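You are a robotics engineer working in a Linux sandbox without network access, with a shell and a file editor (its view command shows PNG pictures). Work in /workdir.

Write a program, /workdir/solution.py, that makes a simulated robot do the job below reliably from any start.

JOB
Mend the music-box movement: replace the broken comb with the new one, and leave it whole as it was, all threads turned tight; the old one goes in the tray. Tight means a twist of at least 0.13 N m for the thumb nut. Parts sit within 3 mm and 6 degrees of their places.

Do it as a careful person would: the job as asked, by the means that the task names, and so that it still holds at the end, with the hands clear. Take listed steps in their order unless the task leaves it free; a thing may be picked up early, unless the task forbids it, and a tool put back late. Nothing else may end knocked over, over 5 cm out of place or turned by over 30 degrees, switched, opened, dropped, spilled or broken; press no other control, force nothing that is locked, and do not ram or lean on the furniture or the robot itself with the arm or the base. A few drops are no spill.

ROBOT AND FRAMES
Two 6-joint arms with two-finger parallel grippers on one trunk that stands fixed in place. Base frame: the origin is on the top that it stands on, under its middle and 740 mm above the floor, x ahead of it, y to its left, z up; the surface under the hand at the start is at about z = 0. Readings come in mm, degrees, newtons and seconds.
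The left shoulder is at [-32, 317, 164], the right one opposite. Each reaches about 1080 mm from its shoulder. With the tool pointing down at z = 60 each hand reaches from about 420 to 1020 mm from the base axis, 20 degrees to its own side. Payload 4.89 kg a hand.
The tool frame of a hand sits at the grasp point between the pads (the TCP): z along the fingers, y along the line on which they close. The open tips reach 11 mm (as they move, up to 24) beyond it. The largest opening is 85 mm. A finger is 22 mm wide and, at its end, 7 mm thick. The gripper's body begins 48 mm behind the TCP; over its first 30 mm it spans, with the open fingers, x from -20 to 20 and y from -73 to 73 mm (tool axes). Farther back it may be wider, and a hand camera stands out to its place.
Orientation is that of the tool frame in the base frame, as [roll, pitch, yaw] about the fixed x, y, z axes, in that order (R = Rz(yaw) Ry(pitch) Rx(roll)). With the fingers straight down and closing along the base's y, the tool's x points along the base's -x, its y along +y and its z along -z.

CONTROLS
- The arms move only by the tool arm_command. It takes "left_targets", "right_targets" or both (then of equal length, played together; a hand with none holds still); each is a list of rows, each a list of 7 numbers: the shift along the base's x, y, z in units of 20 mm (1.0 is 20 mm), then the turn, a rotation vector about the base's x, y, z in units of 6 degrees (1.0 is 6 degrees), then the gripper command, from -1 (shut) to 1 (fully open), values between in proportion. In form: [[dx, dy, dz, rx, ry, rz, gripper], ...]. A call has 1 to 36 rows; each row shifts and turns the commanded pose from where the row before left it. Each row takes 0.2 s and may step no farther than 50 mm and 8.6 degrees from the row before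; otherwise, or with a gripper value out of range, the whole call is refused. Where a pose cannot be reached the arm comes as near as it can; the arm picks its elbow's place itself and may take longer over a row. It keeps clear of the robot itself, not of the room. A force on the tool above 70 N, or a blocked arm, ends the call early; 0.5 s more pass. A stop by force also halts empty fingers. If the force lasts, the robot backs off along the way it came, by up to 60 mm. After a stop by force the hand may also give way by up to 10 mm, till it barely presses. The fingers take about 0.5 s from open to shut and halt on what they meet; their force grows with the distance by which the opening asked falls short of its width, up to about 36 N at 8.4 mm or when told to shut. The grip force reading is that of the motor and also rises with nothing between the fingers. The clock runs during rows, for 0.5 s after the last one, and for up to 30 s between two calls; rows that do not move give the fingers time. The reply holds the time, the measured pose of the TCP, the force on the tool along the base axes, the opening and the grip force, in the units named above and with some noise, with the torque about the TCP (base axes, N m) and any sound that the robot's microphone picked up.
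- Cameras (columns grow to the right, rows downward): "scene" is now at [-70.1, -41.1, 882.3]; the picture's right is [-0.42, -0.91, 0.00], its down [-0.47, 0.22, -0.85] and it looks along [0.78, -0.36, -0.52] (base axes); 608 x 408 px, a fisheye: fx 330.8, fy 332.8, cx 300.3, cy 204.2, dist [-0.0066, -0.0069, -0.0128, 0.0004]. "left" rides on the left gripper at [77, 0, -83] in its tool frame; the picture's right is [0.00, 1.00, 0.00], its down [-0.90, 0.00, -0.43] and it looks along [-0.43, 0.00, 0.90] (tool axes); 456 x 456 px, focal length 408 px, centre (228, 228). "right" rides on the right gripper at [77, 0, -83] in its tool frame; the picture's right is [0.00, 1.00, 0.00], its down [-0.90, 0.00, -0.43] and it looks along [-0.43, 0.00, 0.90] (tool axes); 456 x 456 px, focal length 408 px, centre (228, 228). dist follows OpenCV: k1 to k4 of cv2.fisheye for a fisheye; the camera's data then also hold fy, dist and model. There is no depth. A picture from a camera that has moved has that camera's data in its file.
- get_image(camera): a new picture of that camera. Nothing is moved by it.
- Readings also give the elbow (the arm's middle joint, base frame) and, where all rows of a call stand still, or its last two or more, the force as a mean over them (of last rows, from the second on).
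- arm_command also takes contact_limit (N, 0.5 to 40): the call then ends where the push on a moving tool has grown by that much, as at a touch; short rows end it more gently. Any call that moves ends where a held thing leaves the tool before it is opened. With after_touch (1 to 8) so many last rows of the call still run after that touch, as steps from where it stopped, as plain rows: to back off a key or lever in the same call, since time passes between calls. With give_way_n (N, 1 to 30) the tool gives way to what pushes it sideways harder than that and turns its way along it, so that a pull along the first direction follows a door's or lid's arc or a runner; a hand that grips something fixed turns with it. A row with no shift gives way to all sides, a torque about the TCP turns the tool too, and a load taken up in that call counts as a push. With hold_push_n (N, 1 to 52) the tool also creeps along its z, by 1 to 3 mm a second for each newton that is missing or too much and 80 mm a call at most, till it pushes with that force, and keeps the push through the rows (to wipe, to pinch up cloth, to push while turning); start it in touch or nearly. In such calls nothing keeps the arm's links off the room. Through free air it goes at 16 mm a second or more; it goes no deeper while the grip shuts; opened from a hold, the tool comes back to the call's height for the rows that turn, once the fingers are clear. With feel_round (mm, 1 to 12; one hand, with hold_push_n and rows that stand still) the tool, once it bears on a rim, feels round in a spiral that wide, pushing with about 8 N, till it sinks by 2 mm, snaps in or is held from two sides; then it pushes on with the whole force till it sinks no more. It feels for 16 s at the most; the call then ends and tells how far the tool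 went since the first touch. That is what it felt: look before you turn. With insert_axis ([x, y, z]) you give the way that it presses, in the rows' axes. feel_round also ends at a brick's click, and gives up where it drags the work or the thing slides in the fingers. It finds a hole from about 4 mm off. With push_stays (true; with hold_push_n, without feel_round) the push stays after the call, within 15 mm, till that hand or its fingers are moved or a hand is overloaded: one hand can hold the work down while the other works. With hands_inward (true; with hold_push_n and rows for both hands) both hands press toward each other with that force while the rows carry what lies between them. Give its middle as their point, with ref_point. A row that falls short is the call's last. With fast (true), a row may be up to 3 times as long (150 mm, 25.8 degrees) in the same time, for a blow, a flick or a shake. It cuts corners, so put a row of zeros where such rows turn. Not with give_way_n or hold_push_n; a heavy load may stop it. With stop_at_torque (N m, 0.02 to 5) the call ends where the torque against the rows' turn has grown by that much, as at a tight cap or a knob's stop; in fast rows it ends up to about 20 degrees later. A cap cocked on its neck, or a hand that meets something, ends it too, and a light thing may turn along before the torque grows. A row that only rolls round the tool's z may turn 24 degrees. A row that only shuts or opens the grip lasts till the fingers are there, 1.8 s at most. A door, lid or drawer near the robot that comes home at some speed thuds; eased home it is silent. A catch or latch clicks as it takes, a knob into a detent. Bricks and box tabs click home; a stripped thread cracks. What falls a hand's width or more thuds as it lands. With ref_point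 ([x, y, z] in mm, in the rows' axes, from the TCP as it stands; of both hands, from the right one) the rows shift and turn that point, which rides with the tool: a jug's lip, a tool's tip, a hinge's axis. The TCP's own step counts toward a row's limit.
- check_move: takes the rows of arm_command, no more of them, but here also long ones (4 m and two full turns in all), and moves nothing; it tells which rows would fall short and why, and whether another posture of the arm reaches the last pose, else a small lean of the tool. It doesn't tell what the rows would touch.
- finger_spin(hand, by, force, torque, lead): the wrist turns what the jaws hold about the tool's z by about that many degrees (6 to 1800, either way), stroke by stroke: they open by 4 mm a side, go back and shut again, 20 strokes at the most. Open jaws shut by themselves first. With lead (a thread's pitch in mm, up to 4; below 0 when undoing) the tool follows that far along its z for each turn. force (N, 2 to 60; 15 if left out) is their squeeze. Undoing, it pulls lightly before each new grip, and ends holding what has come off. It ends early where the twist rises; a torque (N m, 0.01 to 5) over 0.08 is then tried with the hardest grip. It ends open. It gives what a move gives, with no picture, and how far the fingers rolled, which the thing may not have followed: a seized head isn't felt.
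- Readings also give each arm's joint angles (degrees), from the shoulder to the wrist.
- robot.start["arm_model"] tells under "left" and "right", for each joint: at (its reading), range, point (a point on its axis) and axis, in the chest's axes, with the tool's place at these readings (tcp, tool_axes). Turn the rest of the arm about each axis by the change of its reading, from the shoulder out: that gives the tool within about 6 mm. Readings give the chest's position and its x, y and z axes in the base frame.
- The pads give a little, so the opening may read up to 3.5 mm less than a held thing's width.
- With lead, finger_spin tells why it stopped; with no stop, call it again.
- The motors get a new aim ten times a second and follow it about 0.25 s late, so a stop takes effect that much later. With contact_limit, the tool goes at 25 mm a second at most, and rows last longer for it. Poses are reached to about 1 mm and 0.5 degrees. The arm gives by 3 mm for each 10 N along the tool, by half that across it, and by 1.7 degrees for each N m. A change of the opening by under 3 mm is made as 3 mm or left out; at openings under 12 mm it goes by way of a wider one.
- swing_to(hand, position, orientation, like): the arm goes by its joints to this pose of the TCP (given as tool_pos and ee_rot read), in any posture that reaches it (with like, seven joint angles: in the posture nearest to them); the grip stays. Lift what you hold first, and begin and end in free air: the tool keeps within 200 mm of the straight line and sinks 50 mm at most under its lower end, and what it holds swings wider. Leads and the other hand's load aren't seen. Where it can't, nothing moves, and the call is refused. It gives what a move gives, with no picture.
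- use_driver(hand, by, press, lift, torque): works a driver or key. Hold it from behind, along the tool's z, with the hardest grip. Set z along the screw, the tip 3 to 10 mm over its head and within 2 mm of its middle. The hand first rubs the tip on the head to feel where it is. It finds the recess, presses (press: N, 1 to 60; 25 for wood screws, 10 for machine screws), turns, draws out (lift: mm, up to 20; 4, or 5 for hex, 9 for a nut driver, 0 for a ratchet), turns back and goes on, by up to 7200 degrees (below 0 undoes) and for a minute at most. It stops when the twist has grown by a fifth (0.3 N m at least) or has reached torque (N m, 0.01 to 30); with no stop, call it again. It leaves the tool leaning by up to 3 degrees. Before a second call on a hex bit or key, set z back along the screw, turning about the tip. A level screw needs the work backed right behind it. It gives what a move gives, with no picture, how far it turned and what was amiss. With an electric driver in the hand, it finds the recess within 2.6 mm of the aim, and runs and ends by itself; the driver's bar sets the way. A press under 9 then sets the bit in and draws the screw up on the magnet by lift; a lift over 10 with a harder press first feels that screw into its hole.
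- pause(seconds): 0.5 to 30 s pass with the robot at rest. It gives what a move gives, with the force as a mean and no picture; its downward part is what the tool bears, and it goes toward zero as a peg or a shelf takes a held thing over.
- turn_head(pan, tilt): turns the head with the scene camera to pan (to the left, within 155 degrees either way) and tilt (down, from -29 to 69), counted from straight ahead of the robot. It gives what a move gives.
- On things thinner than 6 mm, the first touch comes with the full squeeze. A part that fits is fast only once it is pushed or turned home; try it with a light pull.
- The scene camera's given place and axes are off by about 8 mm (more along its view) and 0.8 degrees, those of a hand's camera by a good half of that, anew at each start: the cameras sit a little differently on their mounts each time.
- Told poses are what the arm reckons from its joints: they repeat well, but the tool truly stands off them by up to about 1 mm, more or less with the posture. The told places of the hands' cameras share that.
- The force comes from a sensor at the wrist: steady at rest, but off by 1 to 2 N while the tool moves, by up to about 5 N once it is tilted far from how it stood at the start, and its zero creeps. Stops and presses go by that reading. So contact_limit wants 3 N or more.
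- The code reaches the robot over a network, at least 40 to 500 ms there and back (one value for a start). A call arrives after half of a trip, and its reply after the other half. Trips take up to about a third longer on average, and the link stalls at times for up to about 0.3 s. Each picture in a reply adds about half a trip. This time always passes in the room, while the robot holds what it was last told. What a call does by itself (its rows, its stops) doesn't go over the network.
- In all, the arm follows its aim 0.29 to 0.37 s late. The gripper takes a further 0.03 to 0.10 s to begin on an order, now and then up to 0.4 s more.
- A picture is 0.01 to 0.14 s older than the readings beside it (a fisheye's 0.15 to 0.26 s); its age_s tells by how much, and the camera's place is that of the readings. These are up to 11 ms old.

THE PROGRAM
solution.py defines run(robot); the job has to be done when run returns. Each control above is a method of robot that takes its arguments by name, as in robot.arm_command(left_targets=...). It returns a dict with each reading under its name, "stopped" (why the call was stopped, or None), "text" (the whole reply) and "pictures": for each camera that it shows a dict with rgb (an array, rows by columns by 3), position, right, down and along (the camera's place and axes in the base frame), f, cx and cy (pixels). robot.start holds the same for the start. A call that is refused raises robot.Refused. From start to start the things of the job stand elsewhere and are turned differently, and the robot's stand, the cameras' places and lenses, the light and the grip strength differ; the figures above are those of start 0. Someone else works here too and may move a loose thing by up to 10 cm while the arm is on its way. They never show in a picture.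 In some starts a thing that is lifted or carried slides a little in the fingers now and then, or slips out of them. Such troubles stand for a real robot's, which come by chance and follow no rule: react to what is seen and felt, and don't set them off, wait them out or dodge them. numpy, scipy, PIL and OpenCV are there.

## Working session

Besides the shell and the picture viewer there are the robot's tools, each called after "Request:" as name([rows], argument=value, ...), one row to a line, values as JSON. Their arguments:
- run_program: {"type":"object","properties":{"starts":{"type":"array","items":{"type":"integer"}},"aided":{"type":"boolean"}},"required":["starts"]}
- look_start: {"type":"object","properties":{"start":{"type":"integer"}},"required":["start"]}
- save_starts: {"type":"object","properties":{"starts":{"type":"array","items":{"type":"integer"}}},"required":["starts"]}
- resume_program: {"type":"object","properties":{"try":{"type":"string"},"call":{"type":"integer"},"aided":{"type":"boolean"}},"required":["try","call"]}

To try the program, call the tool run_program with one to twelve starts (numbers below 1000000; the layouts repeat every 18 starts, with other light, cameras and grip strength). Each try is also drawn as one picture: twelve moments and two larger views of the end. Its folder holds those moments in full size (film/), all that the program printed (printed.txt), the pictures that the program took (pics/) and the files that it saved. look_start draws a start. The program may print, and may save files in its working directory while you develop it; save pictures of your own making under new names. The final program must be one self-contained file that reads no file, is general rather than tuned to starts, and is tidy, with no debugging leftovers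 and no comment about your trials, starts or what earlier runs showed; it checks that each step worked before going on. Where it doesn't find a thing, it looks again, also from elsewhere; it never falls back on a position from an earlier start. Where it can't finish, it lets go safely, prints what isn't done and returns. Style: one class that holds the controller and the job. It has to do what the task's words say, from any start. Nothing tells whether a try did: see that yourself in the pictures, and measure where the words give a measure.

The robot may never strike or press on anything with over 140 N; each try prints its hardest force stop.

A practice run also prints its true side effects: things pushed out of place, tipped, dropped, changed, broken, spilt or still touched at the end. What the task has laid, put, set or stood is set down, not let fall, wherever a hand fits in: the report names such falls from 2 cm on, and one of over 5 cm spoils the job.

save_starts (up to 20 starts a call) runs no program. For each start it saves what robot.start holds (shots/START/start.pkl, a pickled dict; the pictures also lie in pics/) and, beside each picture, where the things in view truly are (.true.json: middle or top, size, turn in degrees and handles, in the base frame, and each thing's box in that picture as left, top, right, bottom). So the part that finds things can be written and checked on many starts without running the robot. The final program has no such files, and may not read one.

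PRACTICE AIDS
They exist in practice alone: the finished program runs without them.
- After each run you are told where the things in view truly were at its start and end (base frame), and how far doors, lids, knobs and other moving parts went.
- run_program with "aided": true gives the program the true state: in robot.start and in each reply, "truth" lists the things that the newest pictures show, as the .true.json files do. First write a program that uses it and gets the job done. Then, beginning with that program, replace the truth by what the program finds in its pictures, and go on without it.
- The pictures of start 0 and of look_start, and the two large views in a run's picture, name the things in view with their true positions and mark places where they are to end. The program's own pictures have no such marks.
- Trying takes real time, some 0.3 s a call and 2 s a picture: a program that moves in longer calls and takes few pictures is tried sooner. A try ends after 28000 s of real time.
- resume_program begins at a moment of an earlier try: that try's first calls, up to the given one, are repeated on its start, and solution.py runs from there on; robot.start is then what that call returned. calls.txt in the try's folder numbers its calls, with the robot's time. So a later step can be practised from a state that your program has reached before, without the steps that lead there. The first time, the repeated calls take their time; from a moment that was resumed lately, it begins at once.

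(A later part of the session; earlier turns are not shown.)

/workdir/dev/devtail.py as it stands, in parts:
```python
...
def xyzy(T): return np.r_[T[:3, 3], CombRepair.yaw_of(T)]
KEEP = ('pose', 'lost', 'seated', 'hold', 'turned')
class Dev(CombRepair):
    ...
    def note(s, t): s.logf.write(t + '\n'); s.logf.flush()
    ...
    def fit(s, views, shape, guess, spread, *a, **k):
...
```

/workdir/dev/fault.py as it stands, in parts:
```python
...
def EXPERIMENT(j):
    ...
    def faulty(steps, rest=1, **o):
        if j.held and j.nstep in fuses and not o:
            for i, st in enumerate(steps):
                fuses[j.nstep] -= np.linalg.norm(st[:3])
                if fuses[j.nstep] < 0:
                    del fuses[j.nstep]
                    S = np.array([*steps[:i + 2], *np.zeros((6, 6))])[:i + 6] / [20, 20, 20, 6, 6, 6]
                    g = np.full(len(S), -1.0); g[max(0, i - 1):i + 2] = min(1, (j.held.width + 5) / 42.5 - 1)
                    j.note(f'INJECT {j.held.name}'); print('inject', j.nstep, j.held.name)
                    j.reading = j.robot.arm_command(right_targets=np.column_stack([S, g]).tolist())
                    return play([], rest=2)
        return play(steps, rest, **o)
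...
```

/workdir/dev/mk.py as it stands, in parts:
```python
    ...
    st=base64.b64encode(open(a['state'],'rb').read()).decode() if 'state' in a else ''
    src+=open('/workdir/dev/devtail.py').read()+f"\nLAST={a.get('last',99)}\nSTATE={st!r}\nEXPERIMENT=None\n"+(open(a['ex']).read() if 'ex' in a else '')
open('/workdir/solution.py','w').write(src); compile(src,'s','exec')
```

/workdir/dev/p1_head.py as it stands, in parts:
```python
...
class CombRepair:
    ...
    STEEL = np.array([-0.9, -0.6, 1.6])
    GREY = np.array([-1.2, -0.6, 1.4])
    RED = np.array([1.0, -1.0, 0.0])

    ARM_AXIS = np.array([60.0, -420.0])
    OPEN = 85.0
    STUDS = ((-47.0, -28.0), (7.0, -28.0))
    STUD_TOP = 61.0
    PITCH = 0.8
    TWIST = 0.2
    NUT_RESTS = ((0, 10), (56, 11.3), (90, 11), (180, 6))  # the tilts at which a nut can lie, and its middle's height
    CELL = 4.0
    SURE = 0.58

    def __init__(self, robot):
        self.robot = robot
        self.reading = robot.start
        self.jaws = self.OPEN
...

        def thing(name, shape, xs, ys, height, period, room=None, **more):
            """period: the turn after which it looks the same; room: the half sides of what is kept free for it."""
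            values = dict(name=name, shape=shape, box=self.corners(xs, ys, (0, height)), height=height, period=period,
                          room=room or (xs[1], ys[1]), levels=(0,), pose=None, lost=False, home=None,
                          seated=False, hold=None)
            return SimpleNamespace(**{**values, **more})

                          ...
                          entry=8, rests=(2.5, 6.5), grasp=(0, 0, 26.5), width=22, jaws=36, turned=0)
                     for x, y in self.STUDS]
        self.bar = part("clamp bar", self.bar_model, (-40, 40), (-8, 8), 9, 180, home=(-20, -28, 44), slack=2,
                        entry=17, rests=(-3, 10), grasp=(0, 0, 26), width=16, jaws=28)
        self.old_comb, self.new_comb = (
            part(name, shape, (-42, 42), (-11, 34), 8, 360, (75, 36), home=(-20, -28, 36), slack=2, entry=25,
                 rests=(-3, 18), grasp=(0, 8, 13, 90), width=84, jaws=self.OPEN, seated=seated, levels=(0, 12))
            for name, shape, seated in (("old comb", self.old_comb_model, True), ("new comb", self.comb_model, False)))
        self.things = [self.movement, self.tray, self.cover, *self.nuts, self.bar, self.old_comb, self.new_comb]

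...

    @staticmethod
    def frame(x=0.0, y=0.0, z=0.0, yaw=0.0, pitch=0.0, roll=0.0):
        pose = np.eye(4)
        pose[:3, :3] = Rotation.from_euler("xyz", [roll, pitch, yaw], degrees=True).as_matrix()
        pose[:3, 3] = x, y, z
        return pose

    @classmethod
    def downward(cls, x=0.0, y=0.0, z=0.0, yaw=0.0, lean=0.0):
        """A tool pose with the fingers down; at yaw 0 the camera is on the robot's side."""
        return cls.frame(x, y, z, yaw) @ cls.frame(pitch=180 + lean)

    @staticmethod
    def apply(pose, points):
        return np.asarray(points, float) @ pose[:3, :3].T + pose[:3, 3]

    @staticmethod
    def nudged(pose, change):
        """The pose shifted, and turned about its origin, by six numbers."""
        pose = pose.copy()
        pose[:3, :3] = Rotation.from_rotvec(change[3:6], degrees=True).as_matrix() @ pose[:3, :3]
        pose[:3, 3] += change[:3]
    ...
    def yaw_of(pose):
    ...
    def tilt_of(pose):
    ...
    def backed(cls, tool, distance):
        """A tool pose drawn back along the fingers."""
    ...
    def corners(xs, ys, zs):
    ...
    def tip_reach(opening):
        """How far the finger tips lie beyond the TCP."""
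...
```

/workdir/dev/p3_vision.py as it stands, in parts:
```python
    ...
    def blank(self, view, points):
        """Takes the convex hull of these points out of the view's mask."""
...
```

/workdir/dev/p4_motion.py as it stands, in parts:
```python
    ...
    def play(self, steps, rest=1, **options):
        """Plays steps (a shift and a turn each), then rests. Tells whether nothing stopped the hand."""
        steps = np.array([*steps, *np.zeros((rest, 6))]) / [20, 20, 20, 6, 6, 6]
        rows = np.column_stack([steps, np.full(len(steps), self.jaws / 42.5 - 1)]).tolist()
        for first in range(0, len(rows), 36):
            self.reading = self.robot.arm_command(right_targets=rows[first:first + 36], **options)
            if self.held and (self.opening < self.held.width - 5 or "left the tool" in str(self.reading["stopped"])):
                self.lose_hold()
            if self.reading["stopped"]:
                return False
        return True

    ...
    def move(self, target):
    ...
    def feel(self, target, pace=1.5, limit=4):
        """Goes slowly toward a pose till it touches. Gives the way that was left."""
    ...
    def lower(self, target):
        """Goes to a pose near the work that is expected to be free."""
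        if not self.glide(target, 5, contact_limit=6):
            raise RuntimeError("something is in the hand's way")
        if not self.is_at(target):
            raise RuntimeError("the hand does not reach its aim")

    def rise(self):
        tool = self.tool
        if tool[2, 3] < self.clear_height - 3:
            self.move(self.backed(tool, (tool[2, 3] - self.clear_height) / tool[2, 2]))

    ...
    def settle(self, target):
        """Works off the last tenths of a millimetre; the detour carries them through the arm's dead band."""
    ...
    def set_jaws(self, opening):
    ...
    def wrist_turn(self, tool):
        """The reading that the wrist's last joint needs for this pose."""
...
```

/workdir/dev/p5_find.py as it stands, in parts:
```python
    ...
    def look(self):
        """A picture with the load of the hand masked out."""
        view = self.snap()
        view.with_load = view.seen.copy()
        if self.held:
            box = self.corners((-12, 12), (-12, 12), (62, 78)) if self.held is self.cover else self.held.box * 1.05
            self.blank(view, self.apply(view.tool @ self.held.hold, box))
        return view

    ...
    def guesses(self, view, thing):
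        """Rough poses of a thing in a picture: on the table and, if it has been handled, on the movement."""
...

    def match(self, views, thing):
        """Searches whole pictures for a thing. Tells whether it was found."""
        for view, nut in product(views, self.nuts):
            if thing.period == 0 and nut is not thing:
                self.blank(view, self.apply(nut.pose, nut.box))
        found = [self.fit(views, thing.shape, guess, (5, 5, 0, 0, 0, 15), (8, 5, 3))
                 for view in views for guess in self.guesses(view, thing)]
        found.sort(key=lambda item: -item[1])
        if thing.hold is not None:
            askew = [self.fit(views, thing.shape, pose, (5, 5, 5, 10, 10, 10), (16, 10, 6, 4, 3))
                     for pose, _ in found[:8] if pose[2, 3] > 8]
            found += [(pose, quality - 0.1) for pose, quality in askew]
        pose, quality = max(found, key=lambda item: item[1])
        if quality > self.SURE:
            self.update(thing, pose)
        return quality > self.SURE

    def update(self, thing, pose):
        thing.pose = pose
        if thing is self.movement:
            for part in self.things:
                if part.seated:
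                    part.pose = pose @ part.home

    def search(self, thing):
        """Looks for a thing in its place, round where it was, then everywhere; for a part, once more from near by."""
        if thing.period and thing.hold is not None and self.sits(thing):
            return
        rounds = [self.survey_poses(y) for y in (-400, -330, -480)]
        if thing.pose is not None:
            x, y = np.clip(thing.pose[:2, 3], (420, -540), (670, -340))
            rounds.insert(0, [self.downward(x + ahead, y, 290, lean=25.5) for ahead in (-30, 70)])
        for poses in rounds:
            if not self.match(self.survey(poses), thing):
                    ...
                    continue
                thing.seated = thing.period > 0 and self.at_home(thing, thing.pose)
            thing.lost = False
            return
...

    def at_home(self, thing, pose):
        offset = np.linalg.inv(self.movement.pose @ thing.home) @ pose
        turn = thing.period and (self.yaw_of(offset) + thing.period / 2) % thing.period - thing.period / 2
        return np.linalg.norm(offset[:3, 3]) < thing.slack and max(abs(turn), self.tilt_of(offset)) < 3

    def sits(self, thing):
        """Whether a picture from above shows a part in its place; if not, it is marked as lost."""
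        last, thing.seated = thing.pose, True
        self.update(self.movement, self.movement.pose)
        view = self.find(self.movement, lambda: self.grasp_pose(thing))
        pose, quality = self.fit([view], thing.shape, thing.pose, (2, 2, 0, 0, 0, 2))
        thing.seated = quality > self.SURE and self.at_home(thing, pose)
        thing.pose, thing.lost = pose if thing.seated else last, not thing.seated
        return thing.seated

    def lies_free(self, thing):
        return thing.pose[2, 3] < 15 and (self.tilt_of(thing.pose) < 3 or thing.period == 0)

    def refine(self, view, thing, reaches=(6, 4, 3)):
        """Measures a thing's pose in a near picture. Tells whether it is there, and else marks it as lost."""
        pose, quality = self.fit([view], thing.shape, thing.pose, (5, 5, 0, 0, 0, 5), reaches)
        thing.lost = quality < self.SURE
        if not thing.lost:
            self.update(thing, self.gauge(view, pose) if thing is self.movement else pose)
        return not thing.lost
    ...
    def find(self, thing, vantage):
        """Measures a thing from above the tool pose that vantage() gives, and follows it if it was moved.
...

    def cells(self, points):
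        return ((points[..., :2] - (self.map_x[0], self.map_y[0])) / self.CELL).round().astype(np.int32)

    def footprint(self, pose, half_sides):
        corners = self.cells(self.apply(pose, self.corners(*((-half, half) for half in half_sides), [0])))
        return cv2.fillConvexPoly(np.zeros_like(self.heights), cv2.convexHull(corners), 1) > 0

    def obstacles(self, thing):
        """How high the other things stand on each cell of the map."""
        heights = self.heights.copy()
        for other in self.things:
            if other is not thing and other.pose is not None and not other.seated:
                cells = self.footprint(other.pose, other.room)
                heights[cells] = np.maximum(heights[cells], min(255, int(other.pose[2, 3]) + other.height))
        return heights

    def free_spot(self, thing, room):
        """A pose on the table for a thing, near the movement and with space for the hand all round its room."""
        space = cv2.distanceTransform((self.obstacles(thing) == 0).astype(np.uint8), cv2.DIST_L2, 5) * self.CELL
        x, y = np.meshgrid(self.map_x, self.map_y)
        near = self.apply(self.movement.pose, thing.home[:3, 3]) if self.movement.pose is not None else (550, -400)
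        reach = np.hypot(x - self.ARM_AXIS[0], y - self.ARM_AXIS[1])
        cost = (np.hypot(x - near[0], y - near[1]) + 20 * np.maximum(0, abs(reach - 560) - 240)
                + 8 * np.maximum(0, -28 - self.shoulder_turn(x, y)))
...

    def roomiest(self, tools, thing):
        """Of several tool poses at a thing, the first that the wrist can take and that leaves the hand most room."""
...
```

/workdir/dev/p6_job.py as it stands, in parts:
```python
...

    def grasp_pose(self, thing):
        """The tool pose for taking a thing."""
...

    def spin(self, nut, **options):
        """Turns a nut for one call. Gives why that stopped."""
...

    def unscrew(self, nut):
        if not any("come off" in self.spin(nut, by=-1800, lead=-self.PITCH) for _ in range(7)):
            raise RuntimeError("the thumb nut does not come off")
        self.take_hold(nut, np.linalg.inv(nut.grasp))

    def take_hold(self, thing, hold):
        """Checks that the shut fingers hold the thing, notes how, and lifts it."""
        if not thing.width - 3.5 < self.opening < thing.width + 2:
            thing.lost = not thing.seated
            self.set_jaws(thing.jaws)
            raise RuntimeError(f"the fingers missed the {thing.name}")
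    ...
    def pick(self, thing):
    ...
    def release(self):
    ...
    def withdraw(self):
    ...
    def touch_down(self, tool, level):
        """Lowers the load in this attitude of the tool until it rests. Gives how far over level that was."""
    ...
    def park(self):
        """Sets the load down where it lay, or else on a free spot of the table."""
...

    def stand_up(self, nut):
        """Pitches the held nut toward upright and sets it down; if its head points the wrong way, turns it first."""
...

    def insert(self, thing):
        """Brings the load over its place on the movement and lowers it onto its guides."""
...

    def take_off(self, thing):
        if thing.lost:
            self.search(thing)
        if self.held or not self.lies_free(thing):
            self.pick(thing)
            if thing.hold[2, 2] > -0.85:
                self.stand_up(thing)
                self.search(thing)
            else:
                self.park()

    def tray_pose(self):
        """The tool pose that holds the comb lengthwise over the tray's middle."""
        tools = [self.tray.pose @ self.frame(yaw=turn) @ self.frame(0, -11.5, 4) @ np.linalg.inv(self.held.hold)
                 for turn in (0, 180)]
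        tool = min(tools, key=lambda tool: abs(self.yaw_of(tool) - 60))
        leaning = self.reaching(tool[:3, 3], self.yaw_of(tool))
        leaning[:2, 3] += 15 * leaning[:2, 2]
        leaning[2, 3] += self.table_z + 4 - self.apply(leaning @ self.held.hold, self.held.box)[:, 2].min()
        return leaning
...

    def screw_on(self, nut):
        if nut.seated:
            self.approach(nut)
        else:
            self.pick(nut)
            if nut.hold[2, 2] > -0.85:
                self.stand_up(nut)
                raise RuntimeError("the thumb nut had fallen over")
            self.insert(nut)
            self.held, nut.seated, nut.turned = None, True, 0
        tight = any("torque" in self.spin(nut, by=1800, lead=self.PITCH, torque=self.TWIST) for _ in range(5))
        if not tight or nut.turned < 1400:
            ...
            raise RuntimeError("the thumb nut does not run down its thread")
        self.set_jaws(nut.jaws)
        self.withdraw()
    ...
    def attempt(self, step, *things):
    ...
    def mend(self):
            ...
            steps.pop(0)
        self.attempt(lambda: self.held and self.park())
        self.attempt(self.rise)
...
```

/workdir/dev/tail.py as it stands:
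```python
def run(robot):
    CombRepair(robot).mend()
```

View /workdir/pics/a.png

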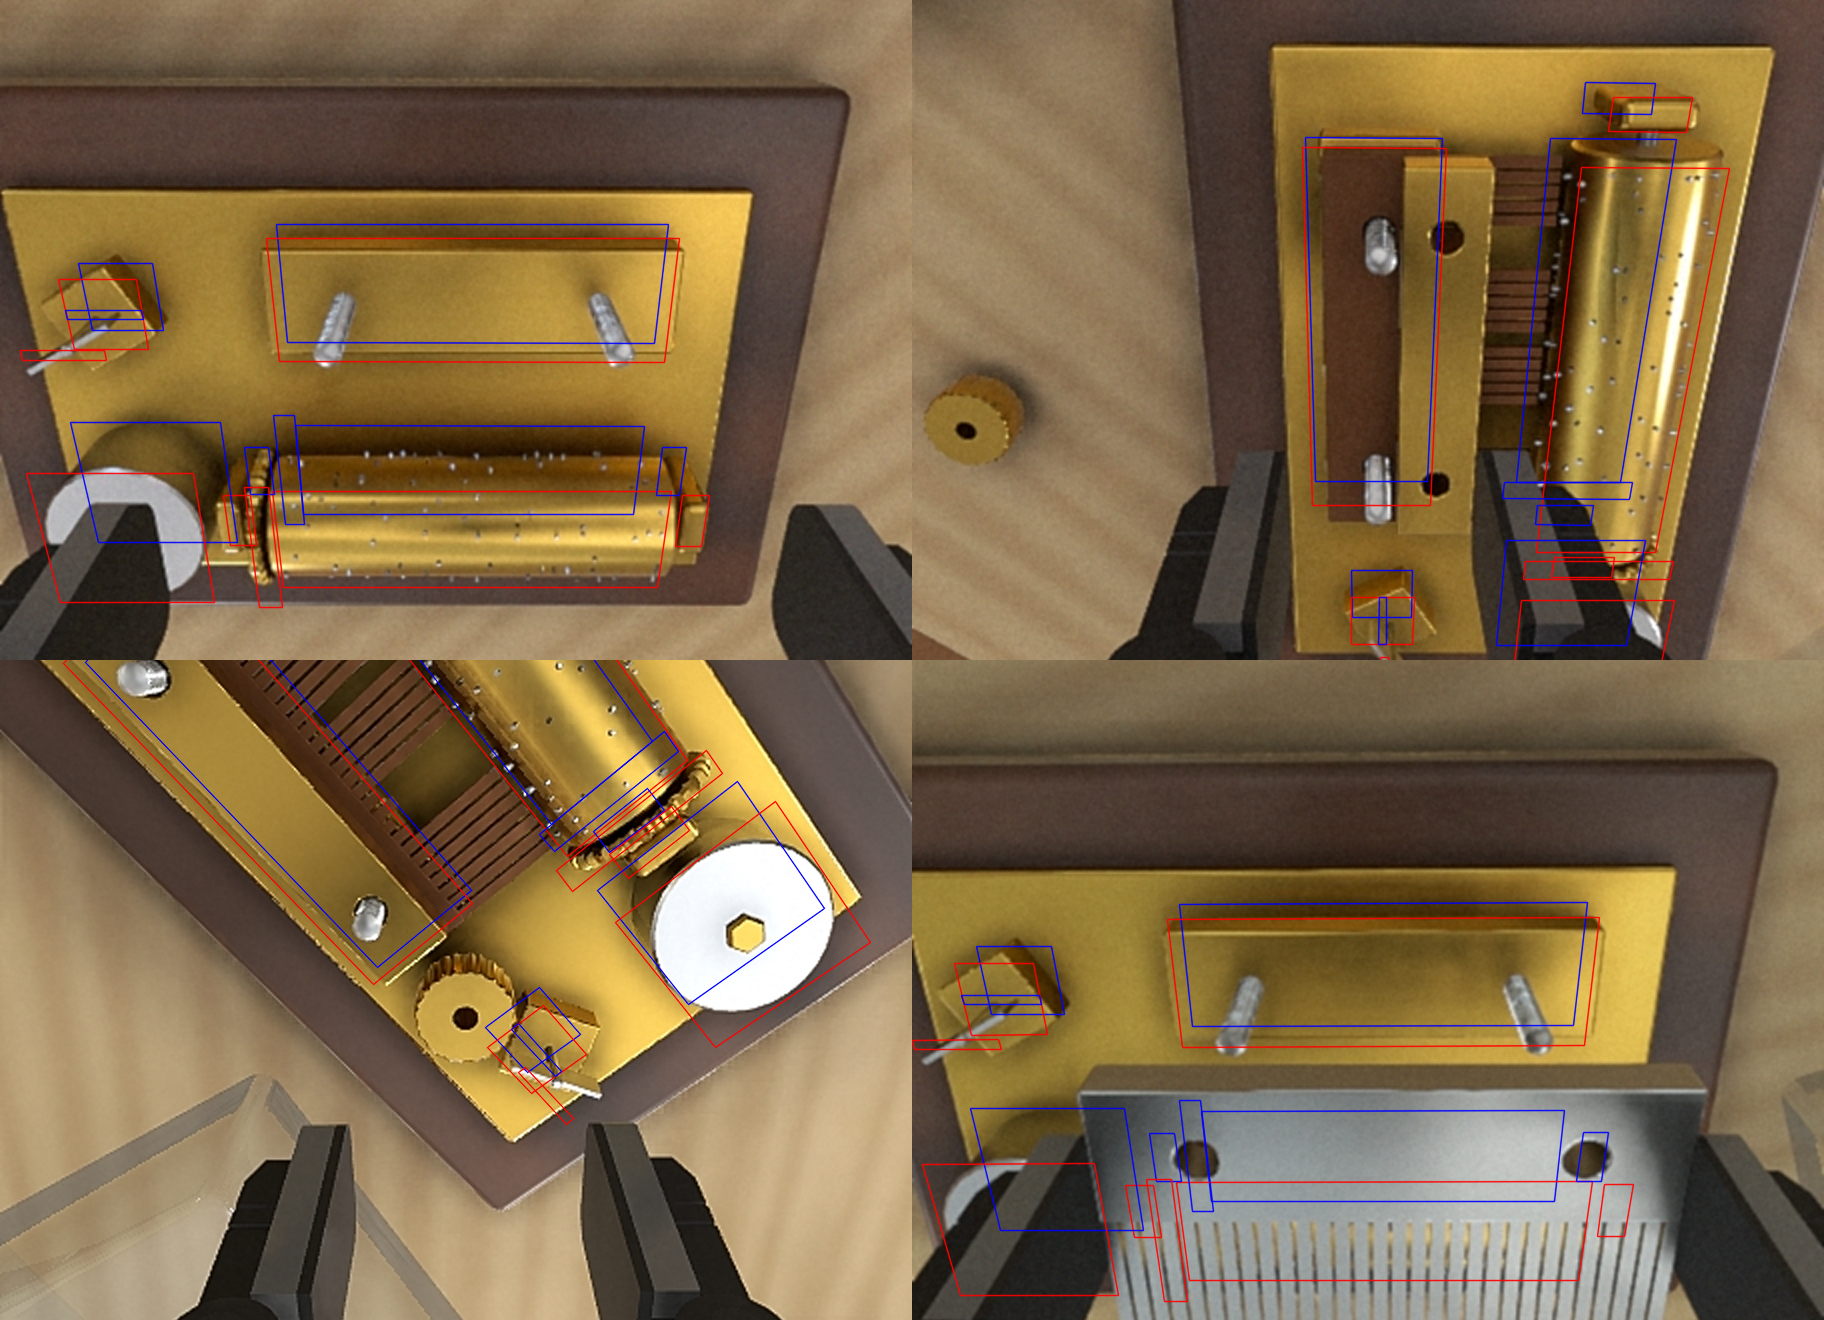

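```bash
cd /workdir/dev && mkdir -p old2 && cp p?_*.py old2/ && python3 - <<'EOF'
def cut(s,a,b): return s[s.index(a):s.index(b)]
s=open('p1_head.py').read()
s=s.replace('''    PITCH = 0.8
''','''    # The movement as blocks (x and y from and to, top): base, plate, comb seat, cylinder, barrel, governor, studs.
    WORKS = ((-100, 100, -70, 70, 22), (-80, 80, -50, 50, 26), (-63, 23, -40, -17, 36), (-73, 37, 9, 31, 46),
             (-65, 30, 13, 27, 52), (42, 74, 8, 40, 48), (49, 67, -34, -16, 36), (50, 66, -30, -20, 56),
             (-49, -45, -30, -26, 61), (5, 9, -30, -26, 61))
    PITCH = 0.8
''')
s=s.replace(cut(s,"        def thing(name","        self.things = ["),'''        def thing(name, shape, xs, ys, height, period, **more):
            """period: the turn after which it looks the same; room: the half sides of what is kept free for it;
            solid: what of it hides other things; levels: the heights at which it may lie."""
            box = self.corners(xs, ys, (0, height))
            values = dict(name=name, shape=shape, box=box, solid=box, blocks=[(*xs, *ys, height)], period=period,
                          room=(xs[1], ys[1]), levels=(0,), pose=None, lost=False, home=None, seated=False, hold=None)
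            return SimpleNamespace(**{**values, **more})

        def part(*looks, home, slack, entry, rests, grips, seated=True, **more):
            """home: its place on the movement, with slack all round; entry: how far over it the guides begin;
            rests: between which heights over it a hand is stopped that has put the part on."""
            return thing(*looks, home=self.frame(*home), slack=slack, entry=entry, rests=rests, grips=grips,
                         grip=grips[0], grasp=None, seated=seated, **more)

        def grip(point, yaw, depth, width, jaws, spare=0, slide=0):
            """The pads close on point, depth beyond the TCP, from jaws to width; where there is little room,
            the hand may stay spare mm higher or slide mm aside."""
            return SimpleNamespace(point=point, yaw=yaw, depth=depth, width=width, jaws=jaws, spare=spare, slide=slide)

        self.movement = thing("movement", self.movement_model, (-100, 100), (-70, 70), 69, 360, blocks=self.WORKS)
        self.tray = thing("tray", self.tray_model, (-63, 63), (-46, 46), 22, 180)
        self.cover = part("dust cover", self.cover_model, (-85, 85), (-55, 55), 78, 180, home=(0, 0, 22), slack=3.2,
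                          entry=4, rests=(-3, 2.3), grips=[grip((0, 0, 71), 0, 14.5, 24, 50)],
                          solid=self.corners((-12, 12), (-12, 12), (62, 78)))
        self.nuts = [part("thumb nut", self.nut_model, (-11, 11), (-11, 11), 16, 0, home=(x, y, 53), slack=1.5,
                          entry=8, rests=(2.5, 6.5), turned=0,
                          grips=[grip((0, 0, 11), 0, 15.5, 22, jaws, 9, 5) for jaws in (36, 28)])
                     for x, y in self.STUDS]
        self.bar = part("clamp bar", self.bar_model, (-40, 40), (-8, 8), 9, 180, home=(-20, -28, 44), slack=2,
                        entry=17, rests=(-3, 10),
                        grips=[grip((0, 0, 4.5), 0, 21.5, 16, 28, 4, 22), grip((0, 0, 4.5), 90, 10.5, 80, 85, 2, 6)])
        self.old_comb, self.new_comb = (
            part(name, shape, (-42, 42), (-11, 34), 8, 360, home=(-20, -28, 36), slack=2, entry=25, rests=(-3, 18),
                 grips=[grip((0, 8, 4), 90, 9, 84, 85, 3, 12)], seated=seated, room=(75, 36), levels=(0, 12))
            for name, shape, seated in (("old comb", self.old_comb_model, True), ("new comb", self.comb_model, False)))
''')
open('p1_head.py','w').write(s)

s=open('p4_motion.py').read()
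s=s.replace("self.opening < self.held.width - 5","self.opening < self.held.grip.width - 5")
s=s.replace('''            raise RuntimeError("something is in the hand's way")
''','''            self.give_way()
''')
s=s.replace('''    def rise(self):''','''    def give_way(self):
        """Notes on the map that something stands under a finger tip, and gives up the move."""
        tips = self.apply(self.tool, self.finger_tips(self.opening, self.opening))
        self.heights[self.cells(tips)] = np.maximum(self.heights[self.cells(tips)], np.clip(tips[:, 2] + 2, 1, 255))
        raise RuntimeError("something is in the hand's way")

    def rise(self):''')
open('p4_motion.py','w').write(s)

s=open('p1_head.py').read()
s+='''    @classmethod
    def finger_tips(cls, width, jaws):
        """Points on what the ends of the fingers sweep as they close from jaws to width."""
        sides = np.linspace(width / 2 + 1, jaws / 2 + 7, 5)
        return cls.corners(np.linspace(-11, 11, 7), np.r_[-sides, sides], [cls.tip_reach(width)])

'''
open('p1_head.py','w').write(s)

s=open('p5_find.py').read()
s=s.replace('''            box = self.corners((-12, 12), (-12, 12), (62, 78)) if self.held is self.cover else self.held.box * 1.05
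            self.blank(view, self.apply(view.tool @ self.held.hold, box))
''','''            self.blank(view, self.apply(view.tool @ self.held.hold, self.held.solid * 1.05))
''')
s=s.replace(cut(s,"    def match(self","    def update(self"),'''    def match(self, views, thing):
        """Searches whole pictures for a thing, leaving out the parts that it could be taken for.
        Tells whether it was found."""
        for view, other in product(views, self.things):
            if other is not thing and other.home is not None and other.pose is not None:
                if not other.seated or other.period == thing.period == 0:
                    self.blank(view, self.apply(other.pose, other.solid))
        fits = [self.fit(views, thing.shape, guess, (5, 5, 0, 0, 0, 15), (8, 5, 3))
                for view in views for guess in self.guesses(view, thing)]
        fits.sort(key=lambda item: -item[1])
        found = [(pose, quality) for pose, quality in fits if pose[2, 3] < 15]
        for guess in [pose for pose, _ in fits if pose[2, 3] > 15][:8]:
            pose, quality = self.fit(views, thing.shape, guess, (5, 5, 8, 8, 8, 10), (16, 10, 6, 4, 3))
            found.append((pose, quality - 0.08))
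        pose, quality = max(found, key=lambda item: item[1])
        if quality > self.SURE:
            self.update(thing, pose)
        return quality > self.SURE

''')
s=s.replace("if thing.period and thing.hold is not None and self.sits(thing):","if thing.hold is not None and self.sits(thing):")
s=s.replace("thing.seated = thing.period > 0 and self.at_home(thing, thing.pose)","thing.seated = self.at_home(thing, thing.pose)")
s=s.replace(cut(s,"    def at_home(self","    def refine(self"),'''    def at_home(self, thing, pose):
        """Whether a part at this pose is in its place; a nut may be anywhere along its stud's thread."""
        offset = np.linalg.inv(self.movement.pose @ thing.home) @ pose
        if thing.period:
            turn = (self.yaw_of(offset) + thing.period / 2) % thing.period - thing.period / 2
        else:
            turn, offset[2, 3] = 0, offset[2, 3] - np.clip(offset[2, 3], 0, thing.rests[1])
        return np.linalg.norm(offset[:3, 3]) < thing.slack and max(abs(turn), self.tilt_of(offset)) < 3

    def sits(self, thing):
        """Whether a picture from above shows a part in its place; if not, it is marked as lost."""
        last, thing.seated = thing.pose, True
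        self.update(self.movement, self.movement.pose)
        view = self.find(self.movement, lambda: self.choose_grip(thing))
        spread = (2, 2, 0, 0, 0, 2) if thing.period else (0.5, 0.5, 5, 0, 0, 0)
        pose, quality = self.fit([view], thing.shape, thing.pose, spread, (9, 6, 4, 3))
        thing.seated = quality > self.SURE and self.at_home(thing, pose)
        thing.pose, thing.lost = pose if thing.seated else last, not thing.seated
        return thing.seated

    def lies_free(self, thing):
        return thing.pose[2, 3] < 15 and self.tilt_of(thing.pose) < 3

''')
s=s[:s.index("    def cells(self")]+'''    def cells(self, points):
        """The map's rows and columns at these points."""
        return tuple(np.clip(((points[:, k] - ticks[0]) / self.CELL).round().astype(int), 0, len(ticks) - 1)
                     for k, ticks in ((1, self.map_y), (0, self.map_x)))

    def footprint(self, pose, half_sides):
        """The cells of the map that a rectangle covers."""
        x, y = np.meshgrid(self.map_x, self.map_y)
        flat = self.frame(*pose[:2, 3], 0, self.yaw_of(pose))
        local = self.apply(np.linalg.inv(flat), np.stack([x, y, 0 * x], 2))
        return (abs(local[..., :2]) <= np.add(half_sides, self.CELL / 2)).all(2)

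    def others(self, thing):
        return [other for other in self.things if other is not thing and other.pose is not None]

    def free_spot(self, thing, room):
        """A pose on the table for a thing, near the movement and with space for the hand all round its room."""
        free = self.heights == 0
        for other in self.others(thing):
            if not other.seated:
                free &= ~self.footprint(other.pose, other.room)
        space = cv2.distanceTransform(free.astype(np.uint8), cv2.DIST_L2, 5) * self.CELL
'''+cut(s,"        x, y = np.meshgrid(self.map_x, self.map_y)\n        near","    def roomiest")+'''    def clashes(self, thing, points):
        """How deep each of these points lies in the things round a thing."""
        surface = cv2.dilate(self.heights, np.ones((2, 2)))[self.cells(points)].astype(float)
        for other in self.others(thing):
            x, y, _ = self.apply(np.linalg.inv(other.pose), points).T
            for x0, x1, y0, y1, top in other.blocks:
                inside = (x > x0 - 1.5) & (x < x1 + 1.5) & (y > y0 - 1.5) & (y < y1 + 1.5)
                surface[inside] = np.maximum(surface[inside], other.pose[2, 3] + top)
        return np.clip(surface - points[:, 2] - 0.5, 0, 10)

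'''
s=s.replace("for other, in","for other in")
open('p5_find.py','w').write(s)

s=open('p6_job.py').read()
s=s.replace(cut(s,"    def grasp_pose(self","    def spin(self"),'''    def grasps(self, thing):
        """The ways to take a thing, each as its drawback, its grip and the tool's pose."""
        tilt = self.tilt_of(thing.pose)
        if thing.period == 0 and tilt > 30:
            head = self.apply(thing.pose, thing.grips[0].point)
            toward = np.degrees(np.arctan2(thing.pose[1, 2], thing.pose[0, 2]))
            for bearing in (toward,) if tilt < 150 else range(0, 360, 30):
                leaning = self.downward(*head, bearing + 180, -np.clip(tilt - 55, 0, 25))
                yield abs(bearing - 180) / 360, thing.grips[0], leaning @ self.frame(3, 0, -20.5)
                yield 3, thing.grips[0], self.backed(self.downward(*head, bearing), 19)
            return
        turns = (0, 180) if thing.period or thing.seated else range(0, 360, 15)
        ways = product(range(len(thing.grips)), (0, 0.5, 1), (0, -1, 1)) if not thing.seated else [(0, 0, 0)]
        for (rank, higher, aside), turn in product(ways, turns):
            grip = thing.grips[rank]
            tool = thing.pose @ self.frame(*grip.point, grip.yaw + turn) @ self.frame(aside * grip.slide)
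            across = tool[:3, 1]
            down = (across[2] * across - (0, 0, 1)) / np.hypot(*across[:2])
            tool[:3, :3] = np.column_stack([np.cross(across, down), across, down])
            awkward = turn if thing.period == 360 else abs(self.yaw_of(tool) - 5)
            yield (awkward / 90 + 8 * rank + 4 * higher + 3 * abs(aside) + 40 * across[2] ** 2, grip,
                   self.backed(tool, grip.depth + higher * grip.spare))

    def choose_grip(self, thing):
        """Settles on the way to take a thing that suits the wrist and leaves the hand room. Gives the tool's pose."""
        def cost(way):
            drawback, grip, tool = way
            half, tip = grip.jaws / 2, self.tip_reach(grip.jaws)
            hand = np.vstack([self.finger_tips(grip.width, grip.jaws),
                              self.corners((-11, 0, 11), (-half - 19, half + 19), [tip - 20]),
                              self.corners((-20, 0, 20), (-70, 70), [-45]), self.corners((65, 100), (-22, 22), [-60])])
            clash = 0 if thing.seated else self.clashes(thing, self.apply(tool, hand)).sum()
            return drawback + clash + 1000 * (abs(self.wrist_turn(tool)) > 163 or tool[2, 2] > -0.75)

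        _, thing.grip, tool = min(self.grasps(thing), key=cost)
        thing.grasp, self.jaws = np.linalg.inv(thing.pose) @ tool, thing.grip.jaws
        return tool

    def approach(self, thing):
        """Brings the open fingers round a thing."""
        self.rise()
        host = self.movement if thing.seated else thing
        self.find(host, lambda: self.choose_grip(thing))
        entry = self.tip_reach(thing.grip.jaws) - self.apply(np.linalg.inv(thing.grasp), thing.box)[:, 2].min() + 2.5
        self.lower(self.backed(thing.pose @ thing.grasp, entry + 8))
        view = self.look()
        self.refine(view, host)
        if thing.seated:
            pose, quality = self.fit([view], thing.shape, thing.pose, (1, 1, 0, 0, 0, thing.period > 0))
            if quality > self.SURE and self.at_home(thing, pose):
                thing.pose, host.lost = pose, False
        if host.lost:
            raise RuntimeError(f"the {host.name} is not where it was")
        target = thing.pose @ thing.grasp
        self.lower(self.backed(target, entry))
        if thing.grip.jaws - thing.grip.width < 6:
            self.settle(self.backed(target, entry))
        if self.feel(target) > (2 if thing.seated else 3.5):
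            self.give_way()

''')
s=s.replace('''    def unscrew(self, nut):
''','''    def unscrew(self, nut):
        nut.hold = np.linalg.inv(nut.grasp)
''').replace('''        self.take_hold(nut, np.linalg.inv(nut.grasp))
''','''        nut.turned = 0
        self.take_hold(nut, nut.hold)
''')
s=s.replace("if not thing.width - 3.5 < self.opening < thing.width + 2:","if not -3.5 < self.opening - thing.grip.width < 2:")
s=s.replace("self.set_jaws(thing.jaws)","self.set_jaws(thing.grip.jaws)").replace("self.set_jaws(nut.jaws)","self.set_jaws(nut.grip.jaws)")
s=s.replace(cut(s,"    def stand_up(self","    def insert(self"),'''    def stand_up(self):
        """Pitches the load toward upright and sets it down; if its top points away from the camera, only turns it."""
        thing = self.held
        spot = self.free_spot(thing, (80, 45))
        if thing.hold[0, 2] > -0.3:
            tool = spot @ self.downward(x=-35, lean=min(55, 180 - self.tilt_of(thing.hold)))
        else:
            tool = self.downward(*spot[:3, 3], -140)
        self.touch_down(tool, self.table_z)
        self.release()
        thing.lost = True
        self.withdraw()

    def put_down(self):
        if self.held and self.tilt_of(self.held.hold) < 160:
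            self.stand_up()
        elif self.held:
            self.park()

''')
s=s.replace(cut(s,"    def take_off(self","    def tray_pose(self"),'''    def take_off(self, thing):
        """Gets a part to stand level on the table."""
        for _ in range(6):
            self.put_down()
            if thing.lost:
                self.search(thing)
            if self.lies_free(thing):
                return
            self.pick(thing)
        raise RuntimeError(f"the {thing.name} does not come to stand level")

    def take_up(self, thing):
        """Takes a part so that it lies level in the hand."""
        self.take_off(thing)
        self.pick(thing)
        if not self.lies_free(thing):
            raise RuntimeError(f"the {thing.name} lay askew")

''')
s=s.replace('''            return
        self.pick(thing)
        self.insert(thing)''','''            return
        self.take_up(thing)
        self.insert(thing)''')
s=s.replace(cut(s,"    def screw_on(self","        tight = any"),'''    def screw_on(self, nut):
        if nut.lost:
            self.search(nut)
        if nut.seated:
            self.approach(nut)
        else:
            self.take_up(nut)
            self.insert(nut)
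            self.held, nut.seated = None, True
''')
s=s.replace("self.attempt(lambda: self.held and self.park())","self.attempt(self.put_down)")
open('p6_job.py','w').write(s)
EOF
sed -i "s/KEEP = ('pose', 'lost', 'seated', 'hold', 'turned')/KEEP = ('pose', 'lost', 'seated', 'hold', 'turned', 'grip', 'grasp')/" devtail.py
sed -i "s/j.held.width + 5/j.held.grip.width + 5/" fault.py
python3 - <<'EOF'
s=open('/workdir/dev/devtail.py').read()
s=s.replace("    def free_spot(s","""    def choose_grip(s, t):
        r = super().choose_grip(t); s.note(f'    grip {t.name} jaws {t.grip.jaws} at {t.grasp[:3, 3]} yaw {s.yaw_of(r):.0f} lean {180 - s.tilt_of(r):.0f}'); return r
    def free_spot(s""")
open('/workdir/dev/devtail.py','w').write(s)
EOF
grep -n "\.width\|\.jaws\|\.height\b\|obstacles\|roomiest\|grasp_pose" p?_*.py | grep -v "self.jaws\|grip\." ; sed -n '/def free_spot/,/def clashes/p' p5_find.py
```

```text
    def free_spot(self, thing, room):
        """A pose on the table for a thing, near the movement and with space for the hand all round its room."""
        free = self.heights == 0
        for other in self.others(thing):
            if not other.seated:
                free &= ~self.footprint(other.pose, other.room)
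        space = cv2.distanceTransform(free.astype(np.uint8), cv2.DIST_L2, 5) * self.CELL
        x, y = np.meshgrid(self.map_x, self.map_y)
        near = self.apply(self.movement.pose, thing.home[:3, 3]) if self.movement.pose is not None else (550, -400)
        reach = np.hypot(x - self.ARM_AXIS[0], y - self.ARM_AXIS[1])
        cost = (np.hypot(x - near[0], y - near[1]) + 20 * np.maximum(0, abs(reach - 560) - 240)
                + 8 * np.maximum(0, -28 - self.shoulder_turn(x, y)))
        wanted = 25 if max(room) > 50 else 45
        options = []
        for yaw in (0, 30, -30, 60, -60, 90) if room[0] != room[1] else (0,):
            shape = self.footprint(self.frame(self.map_x[30], self.map_y[30], 0, yaw), room)[:61, :61]
            clearance = cv2.erode(space, shape.astype(np.uint8), borderValue=0)
            costs = np.where(clearance < 4, np.inf, cost + np.maximum(0, wanted - clearance) ** 2 + abs(yaw) / 3)
            cell = costs.argmin()
            options.append((costs.flat[cell], x.flat[cell], y.flat[cell], yaw))
        cost, x, y, yaw = min(options)
        if not np.isfinite(cost):
            raise RuntimeError(f"there is no room on the table for the {thing.name}")
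        return self.frame(x, y, self.table_z, yaw)

    def clashes(self, thing, points):
```

```bash
cd /workdir/dev && ls -la && wc -l p*_*.py && cat mk.py
```

```text
total 268
drwxr-xr-x 4 agent agent  4096 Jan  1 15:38 .
drwxr-xr-x 7 agent agent  4096 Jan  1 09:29 ..
-rw-r--r-- 1 agent agent  2903 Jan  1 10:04 base.py
-rw-r--r-- 1 agent agent  5510 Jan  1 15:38 devtail.py
-rw-r--r-- 1 agent agent   913 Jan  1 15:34 drops.py
-rw-r--r-- 1 agent agent  1312 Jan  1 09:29 ex1.py
-rw-r--r-- 1 agent agent  1692 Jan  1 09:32 ex2.py
-rw-r--r-- 1 agent agent  1651 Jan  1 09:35 ex3.py
-rw-r--r-- 1 agent agent   954 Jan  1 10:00 ex4.py
-rw-r--r-- 1 agent agent  1075 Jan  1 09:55 ex5.py
-rw-r--r-- 1 agent agent   937 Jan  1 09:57 ex6.py
-rw-r--r-- 1 agent agent  1114 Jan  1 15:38 fault.py
-rw-r--r-- 1 agent agent   875 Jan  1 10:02 fit1.pkl
-rw-r--r-- 1 agent agent  3110 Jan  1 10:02 fit1.py
-rw-r--r-- 1 agent agent  3035 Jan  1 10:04 fit2.py
-rw-r--r-- 1 agent agent   780 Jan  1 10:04 fit2_0.01.pkl
-rw-r--r-- 1 agent agent   780 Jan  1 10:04 fit2_1.0.pkl
-rw-r--r-- 1 agent agent  2733 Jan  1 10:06 fit3.py
-rwxr-xr-x 1 agent agent   395 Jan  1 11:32 lg.sh
-rw-r--r-- 1 agent agent   587 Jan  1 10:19 mk.py
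-rw-r--r-- 1 agent agent   704 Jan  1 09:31 mont.py
-rw-r--r-- 1 agent agent  6677 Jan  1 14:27 off.py
drwxr-xr-x 2 agent agent  4096 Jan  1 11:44 old1
drwxr-xr-x 2 agent agent  4096 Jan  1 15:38 old2
-rw-r--r-- 1 agent agent   203 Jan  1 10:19 ov.py
-rw-r--r-- 1 agent agent  7483 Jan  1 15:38 p1_head.py
-rw-r--r-- 1 agent agent  8232 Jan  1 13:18 p2_models.py
-rw-r--r-- 1 agent agent  9863 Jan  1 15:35 p3_vision.py
-rw-r--r-- 1 agent agent  5236 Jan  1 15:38 p4_motion.py
-rw-r--r-- 1 agent agent 12606 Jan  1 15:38 p5_find.py
-rw-r--r-- 1 agent agent 14875 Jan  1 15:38 p6_job.py
-rw-r--r-- 1 agent agent   428 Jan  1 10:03 t1.py
-rw-r--r-- 1 agent agent   715 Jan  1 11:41 t10.py
-rw-r--r-- 1 agent agent  1802 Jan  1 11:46 t11.py
-rw-r--r-- 1 agent agent  1618 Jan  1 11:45 t12.py
-rw-r--r-- 1 agent agent  1133 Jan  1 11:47 t13.py
-rw-r--r-- 1 agent agent  1226 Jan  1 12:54 t14.py
-rw-r--r-- 1 agent agent   470 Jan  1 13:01 t15.py
-rw-r--r-- 1 agent agent   924 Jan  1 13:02 t16.py
-rw-r--r-- 1 agent agent  1593 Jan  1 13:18 t17.py
-rw-r--r-- 1 agent agent   807 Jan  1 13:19 t18.py
-rw-r--r-- 1 agent agent   650 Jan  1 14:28 t19.py
-rw-r--r-- 1 agent agent   826 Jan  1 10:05 t2.py
-rw-r--r-- 1 agent agent   824 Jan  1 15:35 t20.py
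-rw-r--r-- 1 agent agent   981 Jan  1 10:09 t3.py
-rw-r--r-- 1 agent agent   420 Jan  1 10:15 t4.py
-rw-r--r-- 1 agent agent  1277 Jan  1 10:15 t5.py
-rw-r--r-- 1 agent agent   702 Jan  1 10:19 t6.py
-rw-r--r-- 1 agent agent   654 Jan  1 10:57 t7.py
-rw-r--r-- 1 agent agent   623 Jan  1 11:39 t8.py
-rw-r--r-- 1 agent agent  1533 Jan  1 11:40 t9.py
-rw-r--r-- 1 agent agent    45 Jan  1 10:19 tail.py
-rw-r--r-- 1 agent agent  2131 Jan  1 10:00 vis.py
  154 p1_head.py
  144 p2_models.py
  161 p3_vision.py
  111 p4_motion.py
  230 p5_find.py
  323 p6_job.py
 1123 total
"""mk.py final | dev [last=N] [state=file] [ex=file]"""
import sys,glob,base64
a=dict(x.split('=') for x in sys.argv[2:])
src=''.join(open(f).read() for f in sorted(glob.glob('/workdir/dev/p[0-9]_*.py')))
if sys.argv[1]=='final': src+=open('/workdir/dev/tail.py').read()
else:
    st=base64.b64encode(open(a['state'],'rb').read()).decode() if 'state' in a else ''
    src+=open('/workdir/dev/devtail.py').read()+f"\nLAST={a.get('last',99)}\nSTATE={st!r}\nEXPERIMENT=None\n"+(open(a['ex']).read() if 'ex' in a else '')
open('/workdir/solution.py','w').write(src); compile(src,'s','exec')
```

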